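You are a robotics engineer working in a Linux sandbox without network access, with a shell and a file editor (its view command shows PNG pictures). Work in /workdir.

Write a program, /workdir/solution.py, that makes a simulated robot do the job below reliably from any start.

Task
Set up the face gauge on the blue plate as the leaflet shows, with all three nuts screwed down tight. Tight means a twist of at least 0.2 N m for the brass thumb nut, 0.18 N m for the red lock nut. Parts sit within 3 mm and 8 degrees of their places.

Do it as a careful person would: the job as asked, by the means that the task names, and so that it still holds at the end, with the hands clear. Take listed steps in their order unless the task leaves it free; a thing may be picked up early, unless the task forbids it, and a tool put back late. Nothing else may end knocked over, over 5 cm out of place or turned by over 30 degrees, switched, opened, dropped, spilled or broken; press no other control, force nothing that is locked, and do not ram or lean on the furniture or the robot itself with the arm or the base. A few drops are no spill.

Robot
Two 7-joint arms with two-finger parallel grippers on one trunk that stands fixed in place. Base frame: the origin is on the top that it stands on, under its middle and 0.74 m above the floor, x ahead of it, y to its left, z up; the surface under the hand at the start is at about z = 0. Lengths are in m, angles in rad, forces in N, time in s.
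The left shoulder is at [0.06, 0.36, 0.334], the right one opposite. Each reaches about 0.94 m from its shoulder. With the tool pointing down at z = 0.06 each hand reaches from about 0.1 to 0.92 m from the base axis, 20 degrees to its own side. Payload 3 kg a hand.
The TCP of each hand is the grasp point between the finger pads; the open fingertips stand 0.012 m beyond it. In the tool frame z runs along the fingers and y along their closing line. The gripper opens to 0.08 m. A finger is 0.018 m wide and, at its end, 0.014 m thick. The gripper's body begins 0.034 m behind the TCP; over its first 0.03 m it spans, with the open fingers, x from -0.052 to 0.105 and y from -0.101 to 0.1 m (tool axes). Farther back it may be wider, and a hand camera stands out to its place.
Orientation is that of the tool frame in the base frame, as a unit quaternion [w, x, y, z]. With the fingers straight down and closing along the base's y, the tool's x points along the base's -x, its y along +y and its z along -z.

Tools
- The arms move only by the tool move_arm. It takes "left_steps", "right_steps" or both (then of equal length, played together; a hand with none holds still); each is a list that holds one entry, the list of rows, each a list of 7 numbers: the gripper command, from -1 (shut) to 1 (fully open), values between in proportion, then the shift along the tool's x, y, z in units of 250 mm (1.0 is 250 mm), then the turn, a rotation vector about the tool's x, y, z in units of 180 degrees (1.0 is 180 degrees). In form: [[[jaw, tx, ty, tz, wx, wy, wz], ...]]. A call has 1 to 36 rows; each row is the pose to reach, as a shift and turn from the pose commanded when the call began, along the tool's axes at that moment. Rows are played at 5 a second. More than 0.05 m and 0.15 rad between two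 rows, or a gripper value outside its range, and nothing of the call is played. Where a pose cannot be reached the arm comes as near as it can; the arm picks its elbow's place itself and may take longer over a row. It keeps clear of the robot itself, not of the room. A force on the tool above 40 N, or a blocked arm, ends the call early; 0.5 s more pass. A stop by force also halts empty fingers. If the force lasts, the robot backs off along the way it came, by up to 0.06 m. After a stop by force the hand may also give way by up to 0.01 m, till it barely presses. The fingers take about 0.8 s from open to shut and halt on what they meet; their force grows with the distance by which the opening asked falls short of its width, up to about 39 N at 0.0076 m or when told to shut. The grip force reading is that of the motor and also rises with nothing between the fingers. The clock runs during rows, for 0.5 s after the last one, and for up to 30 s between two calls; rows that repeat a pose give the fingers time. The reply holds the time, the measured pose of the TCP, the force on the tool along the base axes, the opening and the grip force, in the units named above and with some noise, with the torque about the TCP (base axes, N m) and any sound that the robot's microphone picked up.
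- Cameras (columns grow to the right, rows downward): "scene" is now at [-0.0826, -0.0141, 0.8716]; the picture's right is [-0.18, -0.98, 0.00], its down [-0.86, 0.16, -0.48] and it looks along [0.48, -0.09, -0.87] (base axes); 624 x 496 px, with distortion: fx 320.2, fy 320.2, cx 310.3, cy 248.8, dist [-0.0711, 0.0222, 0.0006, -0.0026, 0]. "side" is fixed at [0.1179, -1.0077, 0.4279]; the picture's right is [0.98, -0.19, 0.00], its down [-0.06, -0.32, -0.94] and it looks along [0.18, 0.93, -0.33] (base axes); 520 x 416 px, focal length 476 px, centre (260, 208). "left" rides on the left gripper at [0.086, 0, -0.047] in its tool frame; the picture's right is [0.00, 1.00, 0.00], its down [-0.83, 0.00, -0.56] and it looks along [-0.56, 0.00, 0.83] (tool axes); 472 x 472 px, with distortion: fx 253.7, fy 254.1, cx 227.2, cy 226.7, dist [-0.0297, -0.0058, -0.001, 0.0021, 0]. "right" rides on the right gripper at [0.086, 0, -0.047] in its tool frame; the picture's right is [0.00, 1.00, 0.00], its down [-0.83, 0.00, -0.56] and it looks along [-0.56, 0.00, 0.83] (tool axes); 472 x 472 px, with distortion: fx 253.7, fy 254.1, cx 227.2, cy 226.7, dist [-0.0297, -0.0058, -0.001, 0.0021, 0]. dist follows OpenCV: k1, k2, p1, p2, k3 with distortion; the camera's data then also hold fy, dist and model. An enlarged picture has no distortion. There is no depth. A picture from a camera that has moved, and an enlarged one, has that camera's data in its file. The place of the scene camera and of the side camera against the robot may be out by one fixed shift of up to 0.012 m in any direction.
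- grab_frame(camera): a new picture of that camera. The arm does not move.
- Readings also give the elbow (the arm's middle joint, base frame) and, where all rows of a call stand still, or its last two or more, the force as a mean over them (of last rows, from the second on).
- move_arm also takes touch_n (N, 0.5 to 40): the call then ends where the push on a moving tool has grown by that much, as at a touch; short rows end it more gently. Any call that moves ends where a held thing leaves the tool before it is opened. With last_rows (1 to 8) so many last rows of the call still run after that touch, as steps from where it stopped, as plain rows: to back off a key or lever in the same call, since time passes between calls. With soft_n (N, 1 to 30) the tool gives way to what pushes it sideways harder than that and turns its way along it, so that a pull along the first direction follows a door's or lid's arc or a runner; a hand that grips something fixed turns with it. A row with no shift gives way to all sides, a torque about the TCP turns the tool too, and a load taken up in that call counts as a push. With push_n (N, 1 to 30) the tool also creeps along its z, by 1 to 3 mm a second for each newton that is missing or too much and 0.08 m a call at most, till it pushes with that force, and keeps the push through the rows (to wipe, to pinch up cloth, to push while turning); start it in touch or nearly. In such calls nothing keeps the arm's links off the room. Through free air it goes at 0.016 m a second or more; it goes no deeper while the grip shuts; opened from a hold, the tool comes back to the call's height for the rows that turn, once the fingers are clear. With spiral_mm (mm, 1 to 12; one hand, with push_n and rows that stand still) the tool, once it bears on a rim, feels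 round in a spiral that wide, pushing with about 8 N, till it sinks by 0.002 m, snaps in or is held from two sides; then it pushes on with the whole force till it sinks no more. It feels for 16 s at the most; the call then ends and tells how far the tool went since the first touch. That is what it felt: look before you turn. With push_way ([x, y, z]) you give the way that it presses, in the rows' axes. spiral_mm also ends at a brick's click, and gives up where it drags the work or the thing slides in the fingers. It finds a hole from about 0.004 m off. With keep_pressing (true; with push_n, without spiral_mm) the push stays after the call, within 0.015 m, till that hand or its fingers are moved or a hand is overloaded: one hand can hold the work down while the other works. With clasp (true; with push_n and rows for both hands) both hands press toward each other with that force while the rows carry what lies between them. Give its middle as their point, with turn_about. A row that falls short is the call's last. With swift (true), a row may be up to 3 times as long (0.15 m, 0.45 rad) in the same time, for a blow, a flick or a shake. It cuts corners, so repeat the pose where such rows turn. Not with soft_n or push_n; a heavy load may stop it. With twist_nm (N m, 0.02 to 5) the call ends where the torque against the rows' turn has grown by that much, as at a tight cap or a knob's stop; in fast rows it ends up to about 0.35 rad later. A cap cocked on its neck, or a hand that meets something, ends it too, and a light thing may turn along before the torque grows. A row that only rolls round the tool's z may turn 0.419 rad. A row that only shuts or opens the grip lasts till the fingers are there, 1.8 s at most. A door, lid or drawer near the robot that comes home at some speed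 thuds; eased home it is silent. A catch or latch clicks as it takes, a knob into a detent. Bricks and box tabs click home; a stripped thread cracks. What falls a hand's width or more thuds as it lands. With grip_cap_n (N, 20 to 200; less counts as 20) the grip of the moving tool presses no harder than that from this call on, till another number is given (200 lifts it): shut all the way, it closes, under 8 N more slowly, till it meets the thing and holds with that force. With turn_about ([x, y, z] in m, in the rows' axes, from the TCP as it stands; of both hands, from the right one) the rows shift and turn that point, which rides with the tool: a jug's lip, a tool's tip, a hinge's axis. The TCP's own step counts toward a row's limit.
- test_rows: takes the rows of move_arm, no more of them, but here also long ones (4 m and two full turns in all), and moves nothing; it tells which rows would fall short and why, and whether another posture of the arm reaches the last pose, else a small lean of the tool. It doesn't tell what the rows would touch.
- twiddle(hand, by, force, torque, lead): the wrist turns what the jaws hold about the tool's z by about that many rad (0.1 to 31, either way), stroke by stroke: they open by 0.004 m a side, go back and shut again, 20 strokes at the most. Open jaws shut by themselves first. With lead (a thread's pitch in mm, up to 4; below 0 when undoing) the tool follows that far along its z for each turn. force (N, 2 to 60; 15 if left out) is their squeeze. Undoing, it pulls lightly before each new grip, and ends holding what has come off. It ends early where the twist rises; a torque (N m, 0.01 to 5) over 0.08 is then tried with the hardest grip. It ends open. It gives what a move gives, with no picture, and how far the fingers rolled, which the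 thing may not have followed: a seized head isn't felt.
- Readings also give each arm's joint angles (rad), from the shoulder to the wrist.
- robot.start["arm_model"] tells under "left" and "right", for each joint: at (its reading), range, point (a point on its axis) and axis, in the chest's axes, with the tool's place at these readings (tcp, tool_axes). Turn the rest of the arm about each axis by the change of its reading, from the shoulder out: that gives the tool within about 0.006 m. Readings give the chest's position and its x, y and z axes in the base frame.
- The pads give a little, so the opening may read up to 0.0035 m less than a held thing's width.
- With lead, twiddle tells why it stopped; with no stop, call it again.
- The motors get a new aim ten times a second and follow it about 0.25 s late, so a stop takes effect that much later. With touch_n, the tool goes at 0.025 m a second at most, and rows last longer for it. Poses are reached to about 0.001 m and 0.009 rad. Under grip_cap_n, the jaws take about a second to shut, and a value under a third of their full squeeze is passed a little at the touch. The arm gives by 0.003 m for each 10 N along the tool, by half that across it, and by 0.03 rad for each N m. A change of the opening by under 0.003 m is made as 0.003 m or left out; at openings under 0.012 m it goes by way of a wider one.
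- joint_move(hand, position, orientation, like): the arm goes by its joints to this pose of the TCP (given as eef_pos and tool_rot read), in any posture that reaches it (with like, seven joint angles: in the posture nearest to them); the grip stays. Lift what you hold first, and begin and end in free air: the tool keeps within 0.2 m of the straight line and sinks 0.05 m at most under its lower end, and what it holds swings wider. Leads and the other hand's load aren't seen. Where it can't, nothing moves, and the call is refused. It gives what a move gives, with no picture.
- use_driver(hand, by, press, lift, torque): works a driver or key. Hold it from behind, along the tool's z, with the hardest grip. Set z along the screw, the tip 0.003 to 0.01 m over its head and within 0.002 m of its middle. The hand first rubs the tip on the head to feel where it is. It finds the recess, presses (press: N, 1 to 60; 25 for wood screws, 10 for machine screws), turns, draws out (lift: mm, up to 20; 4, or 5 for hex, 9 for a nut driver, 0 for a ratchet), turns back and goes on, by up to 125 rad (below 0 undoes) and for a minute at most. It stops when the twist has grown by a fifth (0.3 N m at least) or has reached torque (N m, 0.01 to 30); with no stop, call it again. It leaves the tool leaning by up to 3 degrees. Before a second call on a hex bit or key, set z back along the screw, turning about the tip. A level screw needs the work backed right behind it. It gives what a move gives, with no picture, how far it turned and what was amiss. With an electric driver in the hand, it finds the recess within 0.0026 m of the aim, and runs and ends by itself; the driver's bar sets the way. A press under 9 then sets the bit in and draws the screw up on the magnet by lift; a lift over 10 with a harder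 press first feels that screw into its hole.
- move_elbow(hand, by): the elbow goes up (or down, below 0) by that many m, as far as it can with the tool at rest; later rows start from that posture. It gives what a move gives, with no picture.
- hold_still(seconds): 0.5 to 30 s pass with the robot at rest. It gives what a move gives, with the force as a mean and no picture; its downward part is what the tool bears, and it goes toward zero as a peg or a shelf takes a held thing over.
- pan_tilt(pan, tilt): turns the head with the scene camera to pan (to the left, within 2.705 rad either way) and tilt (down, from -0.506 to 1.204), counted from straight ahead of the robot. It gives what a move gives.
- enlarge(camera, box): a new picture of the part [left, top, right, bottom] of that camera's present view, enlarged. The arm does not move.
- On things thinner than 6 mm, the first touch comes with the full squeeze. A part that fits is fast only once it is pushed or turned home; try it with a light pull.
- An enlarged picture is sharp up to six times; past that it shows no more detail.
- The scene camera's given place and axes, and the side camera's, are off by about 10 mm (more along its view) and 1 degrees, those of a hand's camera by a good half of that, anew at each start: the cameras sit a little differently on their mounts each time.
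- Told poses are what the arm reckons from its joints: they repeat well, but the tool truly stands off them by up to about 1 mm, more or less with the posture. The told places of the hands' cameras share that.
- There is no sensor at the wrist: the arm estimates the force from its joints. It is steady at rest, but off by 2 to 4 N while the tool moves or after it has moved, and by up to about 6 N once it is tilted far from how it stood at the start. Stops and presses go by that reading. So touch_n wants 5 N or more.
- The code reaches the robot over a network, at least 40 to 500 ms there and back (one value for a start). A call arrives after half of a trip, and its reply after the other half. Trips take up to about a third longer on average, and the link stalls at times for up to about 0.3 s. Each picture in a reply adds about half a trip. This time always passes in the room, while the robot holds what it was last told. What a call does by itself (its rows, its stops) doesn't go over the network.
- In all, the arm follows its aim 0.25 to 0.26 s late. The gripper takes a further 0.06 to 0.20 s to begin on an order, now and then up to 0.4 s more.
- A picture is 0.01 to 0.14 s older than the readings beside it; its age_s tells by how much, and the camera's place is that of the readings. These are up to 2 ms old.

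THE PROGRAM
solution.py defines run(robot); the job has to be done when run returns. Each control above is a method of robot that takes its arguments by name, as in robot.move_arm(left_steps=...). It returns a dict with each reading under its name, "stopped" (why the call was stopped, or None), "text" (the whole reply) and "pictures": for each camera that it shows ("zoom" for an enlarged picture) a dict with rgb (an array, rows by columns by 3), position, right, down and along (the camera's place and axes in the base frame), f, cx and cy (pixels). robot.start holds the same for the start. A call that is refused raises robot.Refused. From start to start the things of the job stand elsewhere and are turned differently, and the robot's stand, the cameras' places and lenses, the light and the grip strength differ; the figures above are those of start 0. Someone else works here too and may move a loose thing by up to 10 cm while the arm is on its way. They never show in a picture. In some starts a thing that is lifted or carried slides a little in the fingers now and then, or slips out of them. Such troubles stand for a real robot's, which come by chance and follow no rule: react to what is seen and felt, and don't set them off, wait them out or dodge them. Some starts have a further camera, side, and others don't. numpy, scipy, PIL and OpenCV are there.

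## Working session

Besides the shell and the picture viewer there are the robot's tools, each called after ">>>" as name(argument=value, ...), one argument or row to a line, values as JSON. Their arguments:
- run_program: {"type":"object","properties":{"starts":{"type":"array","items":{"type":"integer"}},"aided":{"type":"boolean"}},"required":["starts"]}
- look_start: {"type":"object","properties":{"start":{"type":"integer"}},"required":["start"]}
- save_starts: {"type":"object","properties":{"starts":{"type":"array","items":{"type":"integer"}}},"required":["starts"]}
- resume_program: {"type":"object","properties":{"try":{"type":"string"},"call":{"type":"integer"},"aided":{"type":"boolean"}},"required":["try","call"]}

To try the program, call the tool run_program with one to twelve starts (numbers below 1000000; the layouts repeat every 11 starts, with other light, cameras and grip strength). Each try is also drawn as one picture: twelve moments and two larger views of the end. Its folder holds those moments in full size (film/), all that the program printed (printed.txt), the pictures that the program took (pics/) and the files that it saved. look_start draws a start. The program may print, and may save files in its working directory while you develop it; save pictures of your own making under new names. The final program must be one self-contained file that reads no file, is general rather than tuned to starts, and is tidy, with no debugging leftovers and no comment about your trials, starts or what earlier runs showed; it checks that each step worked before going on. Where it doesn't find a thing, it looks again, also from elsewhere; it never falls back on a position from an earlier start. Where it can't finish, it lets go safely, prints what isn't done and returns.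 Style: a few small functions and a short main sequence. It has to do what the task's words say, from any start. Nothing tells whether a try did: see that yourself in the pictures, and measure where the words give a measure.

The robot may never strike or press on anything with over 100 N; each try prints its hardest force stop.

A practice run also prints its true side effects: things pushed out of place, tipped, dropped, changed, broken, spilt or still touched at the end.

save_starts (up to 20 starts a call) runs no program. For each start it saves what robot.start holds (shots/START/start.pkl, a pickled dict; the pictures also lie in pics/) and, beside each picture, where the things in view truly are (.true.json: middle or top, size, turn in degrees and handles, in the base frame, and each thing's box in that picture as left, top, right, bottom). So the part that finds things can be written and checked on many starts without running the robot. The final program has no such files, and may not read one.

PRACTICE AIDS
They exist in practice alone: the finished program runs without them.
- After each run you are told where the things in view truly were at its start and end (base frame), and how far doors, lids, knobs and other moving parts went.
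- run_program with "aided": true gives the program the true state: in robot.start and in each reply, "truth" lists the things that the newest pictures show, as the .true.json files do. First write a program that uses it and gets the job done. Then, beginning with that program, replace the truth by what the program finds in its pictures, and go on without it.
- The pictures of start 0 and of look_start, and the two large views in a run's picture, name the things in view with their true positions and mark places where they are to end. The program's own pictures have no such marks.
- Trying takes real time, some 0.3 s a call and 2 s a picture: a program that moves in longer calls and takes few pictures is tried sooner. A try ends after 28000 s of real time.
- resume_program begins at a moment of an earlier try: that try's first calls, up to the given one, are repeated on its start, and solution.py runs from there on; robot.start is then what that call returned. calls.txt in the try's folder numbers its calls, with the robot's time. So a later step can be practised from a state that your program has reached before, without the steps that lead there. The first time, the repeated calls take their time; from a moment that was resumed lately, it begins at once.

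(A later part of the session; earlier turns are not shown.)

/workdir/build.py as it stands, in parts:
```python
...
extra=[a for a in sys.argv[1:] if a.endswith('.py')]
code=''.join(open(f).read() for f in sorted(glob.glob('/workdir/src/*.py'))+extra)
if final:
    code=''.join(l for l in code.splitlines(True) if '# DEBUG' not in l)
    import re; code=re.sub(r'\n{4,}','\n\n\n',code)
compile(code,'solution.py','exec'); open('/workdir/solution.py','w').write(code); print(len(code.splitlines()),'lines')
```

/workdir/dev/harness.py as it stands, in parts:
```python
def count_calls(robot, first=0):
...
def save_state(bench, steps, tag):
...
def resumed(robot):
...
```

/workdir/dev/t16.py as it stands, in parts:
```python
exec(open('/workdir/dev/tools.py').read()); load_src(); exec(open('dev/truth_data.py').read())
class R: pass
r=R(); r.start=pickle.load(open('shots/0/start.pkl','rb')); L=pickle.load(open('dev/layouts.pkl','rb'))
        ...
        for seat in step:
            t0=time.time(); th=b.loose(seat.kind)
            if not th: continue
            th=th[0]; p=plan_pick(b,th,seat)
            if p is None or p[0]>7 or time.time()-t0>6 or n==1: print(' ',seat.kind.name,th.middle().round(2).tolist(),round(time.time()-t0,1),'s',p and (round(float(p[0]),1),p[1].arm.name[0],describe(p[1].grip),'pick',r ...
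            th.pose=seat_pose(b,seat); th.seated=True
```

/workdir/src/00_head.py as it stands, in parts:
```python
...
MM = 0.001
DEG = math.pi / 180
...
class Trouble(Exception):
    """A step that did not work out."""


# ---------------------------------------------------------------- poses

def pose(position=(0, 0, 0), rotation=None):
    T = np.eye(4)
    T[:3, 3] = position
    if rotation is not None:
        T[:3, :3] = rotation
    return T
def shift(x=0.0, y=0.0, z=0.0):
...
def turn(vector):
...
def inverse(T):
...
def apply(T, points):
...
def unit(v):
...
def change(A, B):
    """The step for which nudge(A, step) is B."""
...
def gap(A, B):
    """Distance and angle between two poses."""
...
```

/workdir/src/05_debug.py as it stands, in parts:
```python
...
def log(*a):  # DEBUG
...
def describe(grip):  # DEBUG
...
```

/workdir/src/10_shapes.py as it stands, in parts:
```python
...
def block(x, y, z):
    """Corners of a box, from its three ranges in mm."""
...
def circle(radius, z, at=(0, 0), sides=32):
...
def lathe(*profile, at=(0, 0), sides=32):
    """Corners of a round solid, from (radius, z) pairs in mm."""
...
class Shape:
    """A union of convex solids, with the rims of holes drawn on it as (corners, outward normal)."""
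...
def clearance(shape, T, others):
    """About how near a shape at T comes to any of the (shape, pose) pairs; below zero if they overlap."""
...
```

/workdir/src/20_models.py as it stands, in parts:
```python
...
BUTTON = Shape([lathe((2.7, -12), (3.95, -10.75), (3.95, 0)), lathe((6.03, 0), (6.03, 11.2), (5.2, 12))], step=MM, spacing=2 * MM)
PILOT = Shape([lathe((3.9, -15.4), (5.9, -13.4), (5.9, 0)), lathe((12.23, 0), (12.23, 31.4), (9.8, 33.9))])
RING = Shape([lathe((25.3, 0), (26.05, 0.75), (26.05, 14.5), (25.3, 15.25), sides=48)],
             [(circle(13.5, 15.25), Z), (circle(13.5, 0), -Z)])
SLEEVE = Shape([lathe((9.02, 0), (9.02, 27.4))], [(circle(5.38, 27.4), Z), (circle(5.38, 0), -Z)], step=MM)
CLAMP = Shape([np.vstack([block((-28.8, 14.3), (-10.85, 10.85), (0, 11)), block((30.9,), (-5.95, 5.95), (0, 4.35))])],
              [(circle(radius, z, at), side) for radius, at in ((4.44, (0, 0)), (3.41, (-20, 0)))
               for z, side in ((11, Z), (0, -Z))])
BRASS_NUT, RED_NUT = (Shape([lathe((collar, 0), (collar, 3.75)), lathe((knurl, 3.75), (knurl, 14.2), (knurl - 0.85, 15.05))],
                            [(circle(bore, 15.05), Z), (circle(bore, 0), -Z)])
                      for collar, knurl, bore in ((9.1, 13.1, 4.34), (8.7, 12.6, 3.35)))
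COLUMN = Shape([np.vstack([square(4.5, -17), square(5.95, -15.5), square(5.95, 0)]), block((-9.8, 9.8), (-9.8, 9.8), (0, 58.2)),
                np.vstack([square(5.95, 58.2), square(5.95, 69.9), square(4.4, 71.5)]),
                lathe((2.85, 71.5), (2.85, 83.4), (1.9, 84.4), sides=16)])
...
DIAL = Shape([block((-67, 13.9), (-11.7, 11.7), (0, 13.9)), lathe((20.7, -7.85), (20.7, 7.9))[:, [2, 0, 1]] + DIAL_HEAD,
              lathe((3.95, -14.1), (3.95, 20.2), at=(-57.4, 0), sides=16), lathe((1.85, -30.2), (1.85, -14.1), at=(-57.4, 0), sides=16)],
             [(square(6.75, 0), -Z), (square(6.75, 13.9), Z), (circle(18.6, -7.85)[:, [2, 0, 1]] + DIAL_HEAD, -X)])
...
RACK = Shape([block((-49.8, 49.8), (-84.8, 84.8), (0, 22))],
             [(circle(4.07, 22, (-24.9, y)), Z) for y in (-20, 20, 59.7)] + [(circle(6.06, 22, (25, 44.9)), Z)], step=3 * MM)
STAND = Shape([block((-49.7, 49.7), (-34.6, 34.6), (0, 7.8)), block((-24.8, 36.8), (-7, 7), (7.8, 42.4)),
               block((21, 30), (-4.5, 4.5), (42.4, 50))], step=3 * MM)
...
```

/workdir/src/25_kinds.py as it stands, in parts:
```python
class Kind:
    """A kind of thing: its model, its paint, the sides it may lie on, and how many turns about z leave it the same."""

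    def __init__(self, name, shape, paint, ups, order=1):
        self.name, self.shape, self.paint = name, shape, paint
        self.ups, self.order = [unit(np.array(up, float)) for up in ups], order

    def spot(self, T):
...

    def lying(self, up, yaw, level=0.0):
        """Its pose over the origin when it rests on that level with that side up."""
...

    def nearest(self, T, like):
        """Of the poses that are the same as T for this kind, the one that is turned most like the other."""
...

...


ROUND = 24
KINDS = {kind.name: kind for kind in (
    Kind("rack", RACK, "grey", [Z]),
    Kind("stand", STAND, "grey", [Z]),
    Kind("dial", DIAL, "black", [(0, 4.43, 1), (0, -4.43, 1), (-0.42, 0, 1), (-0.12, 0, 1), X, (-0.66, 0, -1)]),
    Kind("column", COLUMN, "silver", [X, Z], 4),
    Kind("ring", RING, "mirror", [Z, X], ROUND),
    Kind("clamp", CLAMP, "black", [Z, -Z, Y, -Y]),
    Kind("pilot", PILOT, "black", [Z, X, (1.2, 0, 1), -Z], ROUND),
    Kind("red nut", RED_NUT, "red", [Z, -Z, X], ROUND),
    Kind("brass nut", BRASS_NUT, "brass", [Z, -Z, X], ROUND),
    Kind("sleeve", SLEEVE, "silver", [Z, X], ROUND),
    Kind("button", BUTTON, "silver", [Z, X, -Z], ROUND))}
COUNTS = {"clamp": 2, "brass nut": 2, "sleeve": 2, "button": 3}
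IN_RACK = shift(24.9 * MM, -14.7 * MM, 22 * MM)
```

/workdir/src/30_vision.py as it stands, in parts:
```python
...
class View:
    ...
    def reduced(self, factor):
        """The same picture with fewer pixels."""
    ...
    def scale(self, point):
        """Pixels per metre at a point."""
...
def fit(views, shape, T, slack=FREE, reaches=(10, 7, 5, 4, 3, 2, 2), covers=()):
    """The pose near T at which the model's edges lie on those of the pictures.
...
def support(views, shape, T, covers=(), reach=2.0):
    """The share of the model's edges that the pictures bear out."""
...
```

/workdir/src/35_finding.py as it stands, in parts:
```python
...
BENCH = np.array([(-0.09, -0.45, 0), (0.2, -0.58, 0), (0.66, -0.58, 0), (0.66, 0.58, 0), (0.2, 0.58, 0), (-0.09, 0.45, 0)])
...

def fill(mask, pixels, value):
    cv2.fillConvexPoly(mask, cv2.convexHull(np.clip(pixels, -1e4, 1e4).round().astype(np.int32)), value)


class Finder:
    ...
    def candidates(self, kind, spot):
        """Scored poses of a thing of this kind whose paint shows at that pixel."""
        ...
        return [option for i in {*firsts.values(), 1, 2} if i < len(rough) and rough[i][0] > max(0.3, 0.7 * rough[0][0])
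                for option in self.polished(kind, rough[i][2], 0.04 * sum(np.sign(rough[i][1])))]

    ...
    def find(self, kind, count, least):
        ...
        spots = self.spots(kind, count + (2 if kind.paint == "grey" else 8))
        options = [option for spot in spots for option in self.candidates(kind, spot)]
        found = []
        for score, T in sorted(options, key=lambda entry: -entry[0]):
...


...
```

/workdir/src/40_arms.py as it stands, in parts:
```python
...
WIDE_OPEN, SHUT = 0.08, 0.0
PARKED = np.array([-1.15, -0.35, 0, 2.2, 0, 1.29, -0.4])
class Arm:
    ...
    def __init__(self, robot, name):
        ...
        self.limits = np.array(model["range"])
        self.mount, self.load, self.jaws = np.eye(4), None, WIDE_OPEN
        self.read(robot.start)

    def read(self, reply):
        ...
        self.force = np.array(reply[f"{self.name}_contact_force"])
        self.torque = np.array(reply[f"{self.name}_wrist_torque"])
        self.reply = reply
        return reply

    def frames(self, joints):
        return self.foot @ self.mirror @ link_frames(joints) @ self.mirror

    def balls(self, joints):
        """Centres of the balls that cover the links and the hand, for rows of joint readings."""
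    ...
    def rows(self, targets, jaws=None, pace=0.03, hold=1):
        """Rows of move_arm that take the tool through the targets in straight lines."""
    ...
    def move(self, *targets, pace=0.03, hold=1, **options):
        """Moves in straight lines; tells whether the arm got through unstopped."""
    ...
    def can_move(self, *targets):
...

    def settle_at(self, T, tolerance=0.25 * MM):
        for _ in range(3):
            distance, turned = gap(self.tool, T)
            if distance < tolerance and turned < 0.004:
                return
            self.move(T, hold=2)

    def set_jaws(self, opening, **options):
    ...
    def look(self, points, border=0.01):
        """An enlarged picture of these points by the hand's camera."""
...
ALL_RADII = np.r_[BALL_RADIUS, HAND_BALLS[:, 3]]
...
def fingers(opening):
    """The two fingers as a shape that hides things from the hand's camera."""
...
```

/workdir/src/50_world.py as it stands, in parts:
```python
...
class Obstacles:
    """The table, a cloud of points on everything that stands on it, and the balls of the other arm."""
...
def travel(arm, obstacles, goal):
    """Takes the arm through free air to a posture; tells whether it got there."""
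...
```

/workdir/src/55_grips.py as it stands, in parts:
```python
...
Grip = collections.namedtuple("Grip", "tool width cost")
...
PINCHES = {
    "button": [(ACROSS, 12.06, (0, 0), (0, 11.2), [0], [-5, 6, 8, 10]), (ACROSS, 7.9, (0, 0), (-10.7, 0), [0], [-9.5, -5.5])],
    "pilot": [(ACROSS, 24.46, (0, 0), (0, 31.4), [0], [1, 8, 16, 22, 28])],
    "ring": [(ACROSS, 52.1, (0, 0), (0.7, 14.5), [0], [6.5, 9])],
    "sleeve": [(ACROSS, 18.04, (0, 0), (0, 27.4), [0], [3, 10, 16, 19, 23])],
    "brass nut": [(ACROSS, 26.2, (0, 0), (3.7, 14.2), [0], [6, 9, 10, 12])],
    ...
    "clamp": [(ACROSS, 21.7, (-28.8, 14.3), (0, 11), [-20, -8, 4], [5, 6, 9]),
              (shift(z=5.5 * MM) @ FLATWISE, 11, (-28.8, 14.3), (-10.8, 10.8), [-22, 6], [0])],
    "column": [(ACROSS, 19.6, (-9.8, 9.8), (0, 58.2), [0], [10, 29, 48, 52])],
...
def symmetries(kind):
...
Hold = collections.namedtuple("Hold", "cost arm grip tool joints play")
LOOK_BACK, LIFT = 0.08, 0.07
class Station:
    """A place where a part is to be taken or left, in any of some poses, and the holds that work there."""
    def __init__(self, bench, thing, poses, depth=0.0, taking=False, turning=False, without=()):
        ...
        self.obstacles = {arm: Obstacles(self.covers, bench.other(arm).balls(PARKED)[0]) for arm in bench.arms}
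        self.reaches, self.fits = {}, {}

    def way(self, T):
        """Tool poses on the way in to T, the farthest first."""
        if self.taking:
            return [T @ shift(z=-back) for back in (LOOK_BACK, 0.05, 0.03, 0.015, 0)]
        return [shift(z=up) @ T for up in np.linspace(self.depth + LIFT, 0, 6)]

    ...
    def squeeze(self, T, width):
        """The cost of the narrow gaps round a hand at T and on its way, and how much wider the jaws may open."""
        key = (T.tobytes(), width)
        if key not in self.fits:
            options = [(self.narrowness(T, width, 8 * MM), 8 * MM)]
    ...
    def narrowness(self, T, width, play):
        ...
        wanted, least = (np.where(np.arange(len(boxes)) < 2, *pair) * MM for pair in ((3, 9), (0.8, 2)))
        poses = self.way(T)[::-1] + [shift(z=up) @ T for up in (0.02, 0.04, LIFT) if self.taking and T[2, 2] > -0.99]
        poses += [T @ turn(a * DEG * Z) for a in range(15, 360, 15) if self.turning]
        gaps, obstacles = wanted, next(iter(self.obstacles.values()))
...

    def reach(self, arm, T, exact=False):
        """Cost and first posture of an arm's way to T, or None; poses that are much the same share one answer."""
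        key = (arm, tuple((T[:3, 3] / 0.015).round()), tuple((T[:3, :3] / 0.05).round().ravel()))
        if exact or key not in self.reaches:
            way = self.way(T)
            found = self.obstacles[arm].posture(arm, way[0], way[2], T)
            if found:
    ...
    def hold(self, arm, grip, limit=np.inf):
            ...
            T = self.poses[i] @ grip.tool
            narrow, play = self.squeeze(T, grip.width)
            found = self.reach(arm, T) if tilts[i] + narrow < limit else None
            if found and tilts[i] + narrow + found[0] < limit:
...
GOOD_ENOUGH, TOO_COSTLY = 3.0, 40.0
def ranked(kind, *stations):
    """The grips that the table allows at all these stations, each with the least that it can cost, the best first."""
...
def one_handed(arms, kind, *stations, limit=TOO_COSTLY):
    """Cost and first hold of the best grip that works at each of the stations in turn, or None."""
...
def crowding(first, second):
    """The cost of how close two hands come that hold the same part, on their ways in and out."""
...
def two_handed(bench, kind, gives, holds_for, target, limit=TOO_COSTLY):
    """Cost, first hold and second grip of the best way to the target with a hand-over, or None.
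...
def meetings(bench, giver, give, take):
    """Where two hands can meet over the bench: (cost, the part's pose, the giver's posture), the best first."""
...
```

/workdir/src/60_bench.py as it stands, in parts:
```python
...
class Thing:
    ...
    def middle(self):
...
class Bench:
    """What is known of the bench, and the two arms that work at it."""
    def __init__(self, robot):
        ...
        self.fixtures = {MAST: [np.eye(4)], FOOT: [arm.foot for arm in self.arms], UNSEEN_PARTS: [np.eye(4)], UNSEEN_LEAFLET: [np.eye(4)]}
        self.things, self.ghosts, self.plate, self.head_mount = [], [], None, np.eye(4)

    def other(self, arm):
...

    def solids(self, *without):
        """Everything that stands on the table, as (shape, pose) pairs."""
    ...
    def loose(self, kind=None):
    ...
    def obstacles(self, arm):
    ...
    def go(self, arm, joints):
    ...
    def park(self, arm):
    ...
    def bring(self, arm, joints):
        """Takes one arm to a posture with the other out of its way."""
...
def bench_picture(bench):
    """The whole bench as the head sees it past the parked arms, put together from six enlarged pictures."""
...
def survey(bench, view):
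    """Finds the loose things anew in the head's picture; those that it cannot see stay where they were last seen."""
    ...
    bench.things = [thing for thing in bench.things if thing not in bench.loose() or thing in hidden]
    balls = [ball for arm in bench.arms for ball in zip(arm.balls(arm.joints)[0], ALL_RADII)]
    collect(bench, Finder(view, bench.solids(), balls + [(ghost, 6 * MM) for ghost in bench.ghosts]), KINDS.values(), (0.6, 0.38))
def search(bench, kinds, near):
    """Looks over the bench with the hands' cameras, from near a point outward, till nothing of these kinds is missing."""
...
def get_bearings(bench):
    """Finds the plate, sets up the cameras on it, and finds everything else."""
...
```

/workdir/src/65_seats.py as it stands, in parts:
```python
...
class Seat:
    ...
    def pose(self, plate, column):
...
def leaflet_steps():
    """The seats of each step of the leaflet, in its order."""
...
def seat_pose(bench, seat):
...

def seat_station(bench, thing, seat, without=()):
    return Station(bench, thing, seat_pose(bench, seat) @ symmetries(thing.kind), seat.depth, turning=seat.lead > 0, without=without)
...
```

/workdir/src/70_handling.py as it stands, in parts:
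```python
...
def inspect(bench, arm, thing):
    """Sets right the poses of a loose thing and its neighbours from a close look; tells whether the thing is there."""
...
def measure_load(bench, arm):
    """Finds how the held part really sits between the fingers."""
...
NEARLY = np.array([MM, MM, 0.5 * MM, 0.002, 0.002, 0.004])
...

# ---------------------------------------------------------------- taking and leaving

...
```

View /workdir/view/a.png

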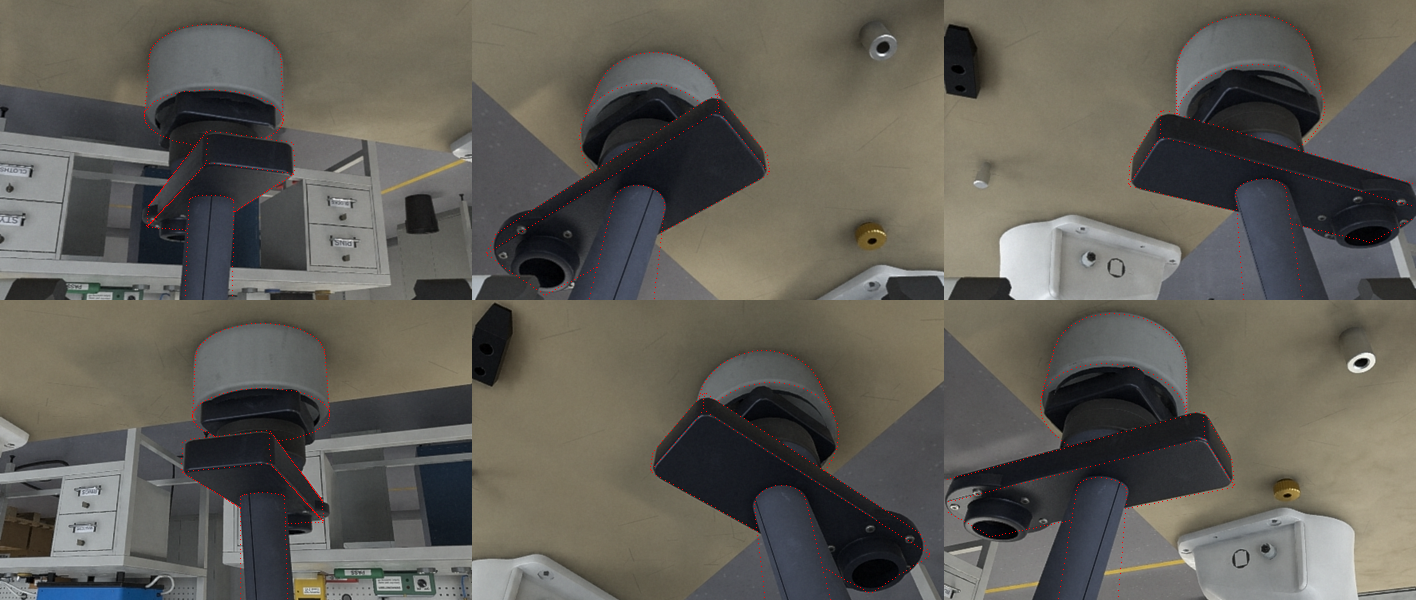

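```bash
cd /workdir && python - <<'EOF'
def edit(p,*pairs):
    p='/workdir/src/'+p; s=open(p).read()
    for a,b in pairs:
        assert a in s,(p,a)
        s=s.replace(a,b)
    open(p,'w').write(s)
s=open('src/20_models.py').read()
a=s.index('MAST = '); b=s.index('FOOT = ')
s=s[:a]+'''MAST = Shape([lathe((50, 0), (50, 49)), lathe((48, 49), (35, 88)), block((-115, 74), (-26.5, 26.5), (87, 107)),
              np.vstack([circle(16, 107), circle(18, 720, (-120, 0))])], step=0.005, spacing=0.005)
'''+s[b:]
open('src/20_models.py','w').write(s)
edit('25_kinds.py',
('''its paint, the sides it may lie on, and how many turns about z leave it the same."""

    def __init__(self, name, shape, paint, ups, order=1):
        self.name, self.shape, self.paint = name, shape, paint
        self.ups, self.order = [unit(np.array(up, float)) for up in ups], order
''','''its paint, how many turns about z leave it the same, and which of its
    directions may point up: when it rests firmly, and when it is propped or poised."""

    def __init__(self, name, shape, paint, order, rests, others=()):
        self.name, self.shape, self.paint, self.order = name, shape, paint, order
        self.rests, self.ups = (list(unit(np.array(ups, float))) for ups in (rests, [*rests, *others]))
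'''))
s=open('src/25_kinds.py').read()
a=s.index('KINDS = '); b=s.index('COUNTS = ')
s=s[:a]+'''KINDS = {kind.name: kind for kind in (
    Kind("rack", RACK, "grey", 1, [Z]),
    Kind("stand", STAND, "grey", 1, [Z]),
    Kind("dial", DIAL, "black", 1, [(0, 4.43, 1), (0, -4.43, 1), (-0.42, 0, 1)], [(-0.12, 0, 1), X, (-0.66, 0, -1)]),
    Kind("column", COLUMN, "silver", 4, [X], [Z]),
    Kind("ring", RING, "mirror", ROUND, [Z], [X]),
    Kind("clamp", CLAMP, "black", 1, [Z, -Z, Y, -Y]),
    Kind("pilot", PILOT, "black", ROUND, [Z, X, -Z], [(1.2, 0, 1)]),
    Kind("red nut", RED_NUT, "red", ROUND, [Z, -Z], [X]),
    Kind("brass nut", BRASS_NUT, "brass", ROUND, [Z, -Z], [X]),
    Kind("sleeve", SLEEVE, "silver", ROUND, [Z, X]),
    Kind("button", BUTTON, "silver", ROUND, [Z, X, -Z]))}
'''+s[b:]
open('src/25_kinds.py','w').write(s)
edit('35_finding.py',
('''        options = [option for spot in spots for option in self.candidates(kind, spot)]
''','''        options = [option for spot in spots for option in self.candidates(kind, spot) if on_bench(option[1][:3, 3])]
'''),
('''def fill(mask''','''def on_bench(point):
    return cv2.pointPolygonTest(BENCH[:, :2].astype(np.float32), point[:2].tolist(), False) >= 0


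def fill(mask'''),
('0.04 * sum(np.sign(rough[i][1]))','0.05 * sum(np.sign(rough[i][1]))'))
edit('40_arms.py',
('''        self.mount, self.load, self.jaws = np.eye(4), None, WIDE_OPEN
''','''        self.mount, self.load, self.span, self.jaws = np.eye(4), None, 0.0, WIDE_OPEN
'''),
('''        self.torque = np.array(reply[f"{self.name}_wrist_torque"])
        self.reply = reply
''','''        self.reply = reply
        if self.load and not self.span - 4.2 * MM < self.width < self.span + 2.5 * MM:
            thing, self.load = self.load, None
            raise Lost(thing, self.tool[:3, 3], f"the {thing.kind.name} is not in the fingers")
'''),
('''    def settle_at(self, T, tolerance=0.25 * MM):
        for _ in range(3):
            distance, turned = gap(self.tool, T)
            if distance < tolerance and turned < 0.004:
                return
            self.move(T, hold=2)
''','''    def slide(self, step, **options):
        """Shifts the tool without any turn, which the joints follow more finely."""
        return self.move(pose(step) @ self.tool, **options)

    def settle(self, T, point=(0, 0, 0)):
        """Shifts the tool till a point of its frame is where the pose T would have it."""
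        for _ in range(4):
            miss = apply(T, point) - apply(self.tool, point)
            if np.linalg.norm(miss) < 0.35 * MM:
                return
            self.slide(0.8 * miss)
'''))
edit('00_head.py',('''    """A step that did not work out."""
''','''    """A step that did not work out."""


class Lost(Trouble):
    """A thing that is no longer where it was thought to be."""

    def __init__(self, thing, near, message):
        super().__init__(message)
        self.thing, self.near = thing, np.array(near)
'''))
edit('55_grips.py',
('''(-10.8, 10.8), [-22, 6], [0])],''','''(-10.8, 10.8), [-22, 6], [0]),
              (shift(x=1.05 * MM) @ turn(math.pi / 2 * Z), 59.7, (-5.9, 5.9), (0, 4.3), [0], [6])],'''),
('''        self.reaches, self.fits = {}, {}
''','''        self.barred, self.reaches, self.fits = bench.barred, {}, {}
'''),
('''        poses = self.way(T)[::-1] + [shift(z=up) @ T for up in (0.02, 0.04, LIFT) if self.taking and T[2, 2] > -0.99]
''','''        poses = self.way(T, self.taking)[::-1] + (self.way(T, not self.taking)[:-1] if T[2, 2] > -0.99 else [])
'''),
('''    def way(self, T):
        """Tool poses on the way in to T, the farthest first."""
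        if self.taking:
''','''    def way(self, T, empty):
        """Tool poses on the way to or from T, the farthest first: along the fingers when empty, else straight up."""
        if empty:
'''),
('''            way = self.way(T)
''','''            way = self.way(T, self.taking)
'''),
('''            narrow, play = self.squeeze(T, grip.width)
''','''            if any(arm is hold.arm and np.less(gap(T, hold.tool), (0.01, 0.35)).all() for hold in self.barred):
                continue
            narrow, play = self.squeeze(T, grip.width)
'''),
('''    def reach(self, arm, T, exact=False):''','''    def reach(self, arm, T):'''),
('if exact or key not in','if key not in'))
edit('60_bench.py',
('''        self.things, self.ghosts, self.plate, self.head_mount = [], [], None, np.eye(4)
''','''        self.things, self.plate, self.head_mount = [], None, np.eye(4)
        self.ghosts, self.barred, self.lost_near = [], [], None
'''),
('zip(arm.balls(arm.joints)[0], ALL_RADII)','zip(arm.balls(PARKED)[0], ALL_RADII)'))
s=open('src/65_seats.py').read()
a=s.index('def seat_station')
s=s[:a]+'''def seat_station(bench, thing, seat, above=0.0):
    poses = shift(z=above) @ seat_pose(bench, seat) @ symmetries(thing.kind)
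    return Station(bench, thing, poses, seat.depth, turning=seat.lead > 0)


def own_station(bench, thing):
    return Station(bench, thing, thing.pose @ symmetries(thing.kind), taking=True)


def spare_station(bench, thing, near):
    """A free spot on the table close to a point, with all the ways in which a thing may be laid there."""
    spots = block(range(160, 461, 30), range(-420, 421, 30), [0])
    room = cKDTree(Obstacles(bench.solids()).points[:, :2]).query(spots[:, :2])[0] - thing.shape.radius
    spot = spots[np.argmin(np.linalg.norm(spots - near, axis=1) - 10 * np.minimum(room, 0.075))]
    poses = [thing.kind.lying(up, yaw * DEG) @ S for up in thing.kind.rests for yaw in range(0, 360, 30)
             for S in symmetries(thing.kind)[:1 if abs(up[2]) > 0.99 else None]]
    return Station(bench, thing, [shift(*(spot - apply(T, thing.shape.middle))[:2], 0.5 * MM) @ T for T in poses])


def plan_pick(bench, thing, seat):
    """The hold with which to pick up a thing so that it can go to its seat, by a hand-over if need be; or None."""
    source, target = own_station(bench, thing), seat_station(bench, thing, seat)
    best = one_handed(bench.arms, thing.kind, source, target)
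    log("direct", best and best[0])  # DEBUG
    if not best or best[0] > 14:
        best = two_handed(bench, thing.kind, ranked(thing.kind, source),
                          lambda grip: [hold for hold in (source.hold(arm, grip) for arm in bench.arms) if hold], target,
                          best[0] - 2 if best else TOO_COSTLY) or best
        log("relay", best and (best[0], *map(describe, best[2:])))  # DEBUG
    return best and best[1]


def plan_shift(bench, thing):
    """The hold with which to pick up a thing so that it can be laid on a free spot; or None."""
    best = one_handed(bench.arms, thing.kind, own_station(bench, thing), spare_station(bench, thing, thing.middle()))
    return best and best[1]
'''
open('src/65_seats.py','w').write(s)

s=open('src/70_handling.py').read()
a=s.index('# ---------------------------------------------------------------- taking and leaving')
s=s[:a]+'''def is_seated(bench, arm, thing, place):
    """Whether a look from where the arm is shows the thing in that place; its pose is set to what is seen."""
    covers, start = bench.solids(thing), thing.kind.nearest(place, thing.pose)
    view = arm.look(apply(start, thing.shape.corners), border=0.015)
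    view = view.reduced(4500 / view.scale(place[:3, 3]))
    fits = [fit([view], thing.shape, T, NEARLY * [1, 1, 0.5, 1, 1, 10], (7, 5, 4, 3, 2, 2), covers) for T in (start, thing.pose)]
    score, thing.pose = max(((support([view], thing.shape, T, covers), T) for T in fits), key=lambda option: option[0])
    log("seated", view.number, score, (change(start, thing.pose) / [MM, MM, MM, DEG, DEG, DEG]).round(2), "t", arm.reply["t"])  # DEBUG
    if score < 0.3:
        raise Lost(thing, place[:3, 3], f"the {thing.kind.name} does not show in its seat")
    return np.less(gap(thing.kind.nearest(thing.pose, start), start), (2.5 * MM, 6 * DEG)).all()


# ---------------------------------------------------------------- taking and leaving

def close_in(arm, T):
    """Takes the open hand along its fingers to T, feeling for anything in the way; tells whether it got there."""
    before = T @ shift(z=-0.028)
    if not arm.can_move(before, T):
        log("cannot", arm.name)  # DEBUG
        return False
    if arm.move(before, touch_n=12):
        arm.settle(before)
        arm.slide(T[:3, 3] - before[:3, 3], pace=0.004, hold=2, touch_n=8)
    log("in", arm.reply["stopped"], (change(T, arm.tool) / [MM, MM, MM, DEG, DEG, DEG]).round(2))  # DEBUG
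    if gap(arm.tool, T)[0] < 2.5 * MM:
        return True
    arm.move(T @ shift(z=-LOOK_BACK))
    return False


def close_on(arm, thing, width):
    """Shuts the jaws on a thing; the reading that follows makes sure that it is between them."""
    arm.set_jaws(SHUT)
    log("closed", arm.name, arm.width / MM, "of", width / MM, arm.reply[f"{arm.name}_grasp_force"], arm.force)  # DEBUG
    if not width - 4.2 * MM < arm.width < width + 2.5 * MM:
        arm.set_jaws(max(arm.width, width) + 8 * MM)
        arm.move(arm.tool @ shift(z=-LOOK_BACK), pace=0.012)
        raise Lost(thing, thing.middle(), f"the fingers did not close on the {thing.kind.name}")
    arm.load, arm.span, thing.in_hand = thing, width, inverse(arm.tool) @ thing.pose


def let_go(arm, play):
    """Opens the jaws just enough and draws the hand back along its fingers."""
    arm.load = None
    arm.set_jaws(arm.span + play)
    arm.slide(-0.02 * arm.tool[:3, 2], pace=0.007, hold=0)
    arm.slide((0.02 - LOOK_BACK) * arm.tool[:3, 2])


def leave(arm, play):
    """Lets go of the held thing where it is."""
    thing = arm.load
    thing.pose, thing.in_hand = arm.tool @ thing.in_hand, None
    let_go(arm, play)


def held_grip(arm):
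    return Grip(inverse(arm.load.in_hand), arm.span, 0.0)


def approach(bench, hold):
    """Brings the arm to the start of a hold's way; a hold that it cannot get to is not tried again."""
    try:
        bench.bring(hold.arm, hold.joints)
    except Lost:
        raise
    except Trouble:
        bench.barred.append(hold)
        raise


def pick(bench, thing, hold, plan):
    """Picks up a thing. After each close look at it, plan() gives the hold anew."""
    for _ in range(4):
        arm = hold.arm
        log("hold", thing.kind.name, thing.middle(), arm.name, describe(hold.grip), hold.cost, hold.play)  # DEBUG
        approach(bench, hold)
        arm.set_jaws(hold.grip.width + hold.play)
        if not inspect(bench, arm, thing):
            bench.ghosts.append(thing.middle())
            raise Lost(thing, thing.middle(), f"the {thing.kind.name} is not where it was seen")
        last, hold = hold, plan()
        if hold is None:
            return
        if hold.arm is arm and np.less(gap(arm.tool, hold.tool @ shift(z=-LOOK_BACK)), (0.025, 0.3)).all():
            break
    else:
        return
    if abs(hold.grip.width + hold.play - last.grip.width - last.play) > MM:
        arm.set_jaws(hold.grip.width + hold.play)
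    if not close_in(arm, hold.tool):
        bench.barred.append(hold)
        raise Trouble(f"the hand did not get to the {thing.kind.name}")
    close_on(arm, thing, hold.grip.width)
    arm.slide(0.02 * Z, pace=0.007, hold=0)
    arm.slide((LIFT - 0.01) * Z)


def lower(arm, goal, above, force):
    """Lowers the held part from that height over its goal until it is there or bears on something; gives the height left."""
    tip = arm.load.in_hand[:3, 3]
    arm.move(shift(z=above) @ goal)
    arm.settle(shift(z=above) @ goal, tip)
    arm.slide(-(above + 0.3 * MM) * Z, pace=0.003, hold=2, touch_n=force)
    log("lowered", bool(arm.reply["stopped"]), ((apply(arm.tool, tip) - apply(goal, tip)) / MM).round(2), arm.force)  # DEBUG
    return arm.tool[2, 3] - goal[2, 3]


def feel_in(arm, goal):
    """Feels round for the hole with the part pressed on its rim; gives the height left."""
    arm.play(arm.rows([arm.tool], hold=3), push_n=10, spiral_mm=3, push_way=(-arm.tool[2, :3]).tolist())
    log("spiral", arm.reply["stopped"], (change(goal, arm.tool)[:3] / MM).round(2), arm.force)  # DEBUG
    return arm.tool[2, 3] - goal[2, 3]


def screw_down(bench, arm, seat, goal):
    """Runs a nut down its thread and tightens it; tells whether it came to the end of the thread."""
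    thing, arm.load = arm.load, None
    for _ in range(6):
        arm.read(bench.robot.twiddle(hand=arm.name, by=31, force=15, torque=1.6 * seat.twist, lead=seat.lead))
        log("twiddle", arm.reply["stopped"], (change(goal, arm.tool)[:3] / MM).round(2), arm.force, arm.joints, [l for l in arm.reply["text"].split("\\n") if not l.startswith(("left_", "right_", "chest", "head"))], arm.width)  # DEBUG
        if arm.reply["stopped"]:
            break
    thing.pose, thing.in_hand = arm.tool @ thing.in_hand, None
    let_go(arm, 8 * MM)
    return True


def insert(bench, arm, seat, hold):
    """Puts the held part in its seat, and makes sure by touch and by eye that it is home."""
    thing = arm.load
    approach(bench, hold)
    arm.move(shift(z=seat.depth + 0.018) @ hold.tool)
    place = sight_seat(bench, arm, seat)
    measure_load(bench, arm)
    goal = thing.kind.nearest(place, arm.tool @ thing.in_hand) @ inverse(thing.in_hand)
    if np.greater(gap(goal, hold.tool), (2.5 * MM, 0.06)).any():
        return
    if seat.lead:
        lower(arm, goal, seat.depth + 0.004, 6)
        home = screw_down(bench, arm, seat, goal)
    else:
        home = lower(arm, goal, seat.depth + 0.004, 12) < 1.8 * MM or feel_in(arm, goal) < 1.8 * MM
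        if not home:
            arm.move(shift(z=seat.depth + 0.018) @ goal, pace=0.01)
            raise Trouble(f"the {thing.kind.name} did not go into its seat")
        leave(arm, hold.play)
    if is_seated(bench, arm, thing, place) and home:
        thing.pose = thing.pose if thing.shape is COLUMN else seat_pose(bench, seat)
        thing.seated, seat.thing = True, thing


def put_down(bench, arm):
    """Lays the held thing on a free spot of the table."""
    thing = arm.load
    measure_load(bench, arm)
    hold = spare_station(bench, thing, arm.tool[:3, 3]).hold(arm, held_grip(arm))
    if hold is None:
        raise Trouble(f"the {thing.kind.name} cannot be laid down as it is held")
    approach(bench, hold)
    lower(arm, hold.tool, 0.012, 6)
    leave(arm, 10 * MM)


def plan_take(bench, giver, target):
    """The grip with which the other hand can take the held thing over and bring it to the target, or None."""
    give = held_grip(giver)
    best = two_handed(bench, giver.load.kind, [(0.0, give)], lambda _: [Hold(0.0, giver, give, None, None, None)], target)
    return best and best[2]


def hand_over(bench, giver, take, target):
    """Passes the held thing to the other hand."""
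    thing, taker = giver.load, bench.other(giver)
    log("hand over", describe(held_grip(giver)), describe(take))  # DEBUG
    bench.park(taker)
    if not any(travel(giver, bench.obstacles(giver), joints) for _, _, joints in meetings(bench, giver, held_grip(giver), take)[:4]):
        raise Trouble("the hands found no place to meet")
    measure_load(bench, giver)
    T = giver.tool @ thing.in_hand
    way = [T @ take.tool @ shift(z=-back) for back in (LOOK_BACK, 0)]
    posture = crowding(held_grip(giver), take) < np.inf and bench.obstacles(taker).posture(taker, *way, hands=False)
    if not posture:
        raise Trouble("the other hand cannot come to the part")
    taker.set_jaws(take.width + 8 * MM)
    bench.go(taker, posture[1])
    view, covers = taker.look(apply(T, thing.shape.corners), border=0.012), [(fingers(round(giver.width, 4)), giver.tool)]
    view = view.reduced(6000 / view.scale(T[:3, 3]))
    seen = fit([view], thing.shape, T, NEARLY * [1, 1, 2, 3, 3, 1.5], (16, 12, 9, 7, 5, 4, 3, 2), covers)
    log("offered", view.number, support([view], thing.shape, seen, covers), (change(T, seen) / [MM, MM, MM, DEG, DEG, DEG]).round(2))  # DEBUG
    thing.pose = thing.kind.nearest(seen, T) if support([view], thing.shape, seen, covers) > 0.3 else T
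    giver.read(taker.reply)
    if not close_in(taker, thing.pose @ take.tool):
        raise Trouble("the other hand did not get to the part")
    close_on(taker, thing, take.width)
    giver.read(taker.reply)
    let_go(giver, 5 * MM)
    bench.park(giver)
'''
open('src/70_handling.py','w').write(s)
EOF
cat > src/80_job.py <<'EOF'


# ---------------------------------------------------------------- the job

def find_again(bench, kind):
    """Looks for what was lost: with the head first, then with the hands."""
    near, bench.lost_near = bench.lost_near, None
    survey(bench, bench_picture(bench))
    search(bench, [other for other in KINDS.values() if other is kind or other.name in PINCHES], bench.plate[:3, 3] if near is None else near)
    if not bench.loose(kind):
        raise Trouble(f"no {kind.name} was found")


def shift_aside(bench, thing):
    """Moves a loose thing to a free spot; tells whether there was a way to."""
    hold = thing.kind.name in PINCHES and plan_shift(bench, thing)
    if hold:
        log("shift aside", thing.kind.name)  # DEBUG
        pick(bench, thing, hold, lambda: plan_shift(bench, thing))
        if hold.arm.load or bench.other(hold.arm).load:
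            put_down(bench, bench.holder())
    return bool(hold)


def in_the_way(bench, seat):
    """The loose things that lie where the seat's part has to go."""
    place = seat_pose(bench, seat)
    return [thing for thing in bench.loose() if any(
        clearance(thing.shape, thing.pose, [(seat.kind.shape, shift(z=up) @ place)]) < 2 * MM for up in (0, seat.depth / 2, seat.depth))]


def fetch(bench, seat):
    """Picks up a part for the seat, or else moves what keeps it from that."""
    if bench.lost_near is not None or not bench.loose(seat.kind):
        find_again(bench, seat.kind)
    place, blocking = seat_pose(bench, seat)[:3, 3], in_the_way(bench, seat)
    things = sorted(bench.loose(seat.kind), key=lambda thing: np.linalg.norm(thing.middle() - place) - thing.pose[2, 2] - 3 * (thing in blocking))
    for thing in things:
        hold = set(blocking) <= {thing} and plan_pick(bench, thing, seat)
        if hold:
            return pick(bench, thing, hold, lambda: plan_pick(bench, thing, seat))
    crowded = not one_handed(bench.arms, seat.kind, seat_station(bench, things[0], seat))
    spot = place if crowded else things[0].middle()
    nearby = sorted(bench.loose(), key=lambda thing: np.linalg.norm(thing.middle() - spot))[:4]
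    if not any(shift_aside(bench, thing) for thing in blocking or nearby):
        bench.barred.clear()
        raise Trouble(f"there is no way to take the {seat.kind.name}")


def deliver(bench, arm, seat):
    """Takes the held thing one stage nearer to the seat: into it, into the other hand, or to a better place to be gripped."""
    target = seat_station(bench, arm.load, seat, above=MM)
    if arm.load.kind is not seat.kind:
        return put_down(bench, arm)
    hold = target.hold(arm, held_grip(arm))
    log("deliver", hold and hold.cost, describe(held_grip(arm)))  # DEBUG
    if not hold or hold.cost > 14:
        measure_load(bench, arm)
        hold, take = target.hold(arm, held_grip(arm)), plan_take(bench, arm, target)
        if take and (not hold or hold.cost > 14):
            return hand_over(bench, arm, take, target)
    return insert(bench, arm, seat, hold) if hold else put_down(bench, arm)


def recover(bench, trouble):
    """Forgets what is lost and lifts the hands clear of the work."""
    if isinstance(trouble, Lost):
        bench.lost_near = trouble.near
        if not bench.holder():
            bench.things.remove(trouble.thing)
    for arm in bench.arms:
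        if arm.tool[2, 3] < 0.13:
            arm.slide((0.13 - arm.tool[2, 3]) * Z, pace=0.015)


def install(bench, seat):
    """Gets a part into its seat, going on from whatever state each stage leaves."""
    trouble = None
    for _ in range(24):
        try:
            if trouble:
                pending, trouble = trouble, None
                recover(bench, pending)
            if bench.holder():
                deliver(bench, bench.holder(), seat)
            else:
                fetch(bench, seat)
        except Trouble as error:
            trouble = error
            print(f"{seat.kind.name}: {error}")
            log("TROUBLE", error)  # DEBUG
        if seat.thing:
            bench.barred.clear()
            return
    raise Trouble(f"the {seat.kind.name} could not be fitted")
EOF
python - <<'EOF'
p='/workdir/src/60_bench.py'; s=open(p).read()
s=s.replace('''    def solids(self''','''    def holder(self):
        return next((arm for arm in self.arms if arm.load), None)

    def solids(self''')
open(p,'w').write(s)
EOF
cat > dev/exp3.py <<'EOF'

def run(robot):
    if "STATE" in globals():
        bench, steps = resumed(robot)
    else:
        bench = Bench(count_calls(robot)); steps = leaflet_steps()
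        get_bearings(bench); save_state(bench, steps, "bearings")
    for step in steps:
        for seat in step:
            if not seat.thing:
                install(bench, seat); save_state(bench, steps, seat.kind.name)
    for arm in bench.arms: bench.park(arm)
EOF
python - <<'EOF'
p='/workdir/dev/t16.py'; s=open(p).read()
a=s.index("            t0=time.time(); th=b.loose"); 
s=s[:a]+'''            t0=time.time(); th=b.loose(seat.kind)
            if not th: continue
            th=th[0]; LOG=[]; log=lambda *a:LOG.append(a); p=plan_pick(b,th,seat); blk=[t.kind.name for t in in_the_way(b,seat)]
            if p is None: q=plan_shift(b,th); LOG.append(('shift',q and (q.cost,describe(q.grip))))
            if p is None or len(LOG)>1 or LOG[0][1]>7 or time.time()-t0>8 or blk: print(' ',seat.kind.name,blk,th.middle().round(2).tolist(),round(time.time()-t0,1),'s',p and (p.arm.name[0],describe(p.grip),'pick',round(float(p.cost),1),'tilt',round(math.acos(-p.tool[2,2])/DEG)),re.sub(r'np.float64\\((\\d+\\.\\d)\\d*\\)',r'\\1',str(LOG)))
            th.pose=seat_pose(b,seat); th.seated=True
'''
s=s.replace("class R: pass","import re\nclass R: pass")
open(p,'w').write(s)
EOF
python build.py dev/harness.py dev/exp3.py; export OMP_NUM_THREADS=1; (timeout 560 python dev/t16.py 0 1 2 3 4 > /tmp/o1 2>&1 & timeout 560 python dev/t16.py 5 6 7 8 9 > /tmp/o2 2>&1; wait); cat /tmp/o1 /tmp/o2 | sed 's/-0\.0\b/0/g; s/\b0\.0\b/0/g'
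```

```text
1952 lines
LAYOUT 0 []
  button [] [0.35, 0.06, 0.01] 3.5 s None [('direct', None), ('relay', None), ('shift', None)]
  clamp [] [0.47, -0.17, 0.01] 1.6 s ('r', 'tcp [7.7, 0, 15.5] z [-0.5, 0, -0.87] x [-0.9, 0, 0.5] w 22 c 1.1', 'pick', 5.2, 'tilt', 30) [('direct', 8.0)]
  dial [] [0.46, -0.02, 0.02] 6.8 s ('l', 'tcp [-57.4, -9.7, 38.4] z [0, 0.87, -0.5] x [0, -0.5, -0.9] w 16 c 2.2', 'pick', 1.4, 'tilt', 17) [('direct', 9.3)]
LAYOUT 1 []
  clamp [] [0.12, 0.08, 0.01] 3.6 s None [('direct', None), ('relay', None), ('shift', (2.4, 'tcp [1.0, 0, 13.5] z [0, 0, -1.0] x [0, 1.0, 0] w 60 c 1.1'))]
  dial [] [0.45, -0.06, 0.02] 1.1 s ('l', 'tcp [-57.4, -9.7, 38.4] z [0, 0.87, -0.5] x [0, -0.5, -0.9] w 16 c 2.2', 'pick', 0.8, 'tilt', 17) [('direct', 8.4)]
LAYOUT 2 []
  pilot [] [0.39, 0.4, 0.02] 9.7 s ('l', 'tcp [0, 0, 29.5] z [0, 0, -1.0] x [-1.0, 0, 0] w 24 c 1.2', 'pick', 0.7, 'tilt', 0) [('direct', 2.5)]
  clamp [] [0.46, 0.02, 0.01] 2.8 s None [('direct', None), ('relay', None), ('shift', (0.2, 'tcp [1.0, 0, 13.5] z [0, 0, -1.0] x [0, -1.0, 0] w 60 c 1.1'))]
  dial [] [0.19, 0.3, 0.02] 0.6 s ('r', 'tcp [-57.4, -10.2, 39.4] z [0, 0.71, -0.71] x [0, -0.7, -0.7] w 16 c 2.3', 'pick', 2.0, 'tilt', 32) [('direct', 8.2)]
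LAYOUT 3 []
  button [] [0.17, 0.03, 0.01] 0.8 s ('r', 'tcp [-7.5, 0, -9.5] z [1.0, 0, 0] x [0, 0, -1.0] w 8 c 2.3', 'pick', 1.1, 'tilt', 0) [('direct', None), ('relay', (6.8, 'tcp [0, 0, 13.5] z [0, 0, -1.0] x [1.0, 0, 0] w 12 c 1.6'))]
  pilot [] [0.15, 0.09, 0.01] 7.0 s ('r', 'tcp [8.3, 0, 2.9] z [-0.97, 0, 0.26] x [0.3, 0, 1.0] w 24 c 1.1', 'pick', 0.7, 'tilt', 15) [('direct', None), ('relay', (3.6, 'tcp [0, 0, 29.5] z [0, 0, -1.0] x [-1.0, 0, 0] w 24 c 1.2'))]
  clamp [] [0.11, 0.02, 0.01] 4.2 s None [('direct', None), ('relay', None), ('shift', None)]
LAYOUT 4 []
  button [] [0.34, 0.11, 0.01] 1.1 s ('r', 'tcp [-7.5, 0, -9.5] z [1.0, 0, 0] x [0, 0, -1.0] w 8 c 2.3', 'pick', 2.2, 'tilt', 0) [('direct', None), ('relay', (7.8, 'tcp [0, 0, 13.5] z [0, 0, -1.0] x [1.0, 0, 0] w 12 c 1.6'))]
  sleeve [] [0.27, -0.11, 0.01] 15.6 s ('l', 'tcp [4.0, 0, 25.0] z [0, 0, -1.0] x [-1.0, 0, 0] w 18 c 2.0', 'pick', 2.3, 'tilt', 0) [('direct', 4.6)]
  dial [] [0.47, -0.1, 0.02] 25.0 s None [('direct', None), ('relay', None), ('shift', (1.2, 'tcp [-57.4, -9.0, 37.5] z [0, 0.97, -0.26] x [0, -0.3, -1.0] w 16 c 2.2'))]
LAYOUT 5 []
  pilot [] [0.09, 0, 0.02] 23.0 s ('r', 'tcp [3.7, 0, 28.5] z [-0.5, 0, -0.87] x [-0.9, 0, 0.5] w 24 c 1.4', 'pick', 1.9, 'tilt', 30) [('direct', 6.0)]
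LAYOUT 6 []
  button [] [0.34, 0.19, 0.01] 8.5 s ('r', 'tcp [-4.0, 0, 13.5] z [0, 0, -1.0] x [-1.0, 0, 0] w 12 c 2.6', 'pick', 0.9, 'tilt', 0) [('direct', 5.5)]
  pilot [] [0.4, 0.39, 0.02] 8.8 s ('l', 'tcp [0, 0, 29.5] z [0, 0, -1.0] x [-1.0, 0, 0] w 24 c 1.2', 'pick', 0.7, 'tilt', 0) [('direct', 2.5)]
  clamp [] [0.18, -0.26, 0.01] 0.8 s ('r', 'tcp [-22.5, 0, 17.1] z [0.71, 0, -0.71] x [0.7, 0, 0.7] w 22 c 2.9', 'pick', 7.2, 'tilt', 45) [('direct', 14.7), ('relay', (14.7,))]
  red nut [] [0.09, -0.07, 0.01] 4.0 s None [('direct', None), ('relay', None), ('shift', (1.4, 'tcp [-1.9, 0, 16.2] z [0.26, 0, -0.97] x [-1.0, 0, -0.3] w 25 c 1.5'))]
LAYOUT 7 []
  dial [] [0.34, 0.16, 0.02] 0.8 s ('r', 'tcp [-57.4, 10.2, 45.4] z [0, -0.71, -0.71] x [0, -0.7, 0.7] w 16 c 2.6', 'pick', 3.4, 'tilt', 32) [('direct', 8.8)]
LAYOUT 8 []
  dial [] [0.1, 0.05, 0.02] 24.0 s None [('direct', None), ('relay', None), ('shift', (2.3, 'tcp [-57.4, -0.2, 35.0] z [0, 0.97, 0.26] x [0, -0.3, 1.0] w 16 c 2.1'))]
LAYOUT 9 []
  dial [] [0.32, 0.4, 0.02] 4.1 s ('l', 'tcp [-57.4, -9.7, 38.4] z [0, 0.87, -0.5] x [0, 0.5, 0.9] w 16 c 2.2', 'pick', 4.8, 'tilt', 17) [('direct', 11.7)]
```

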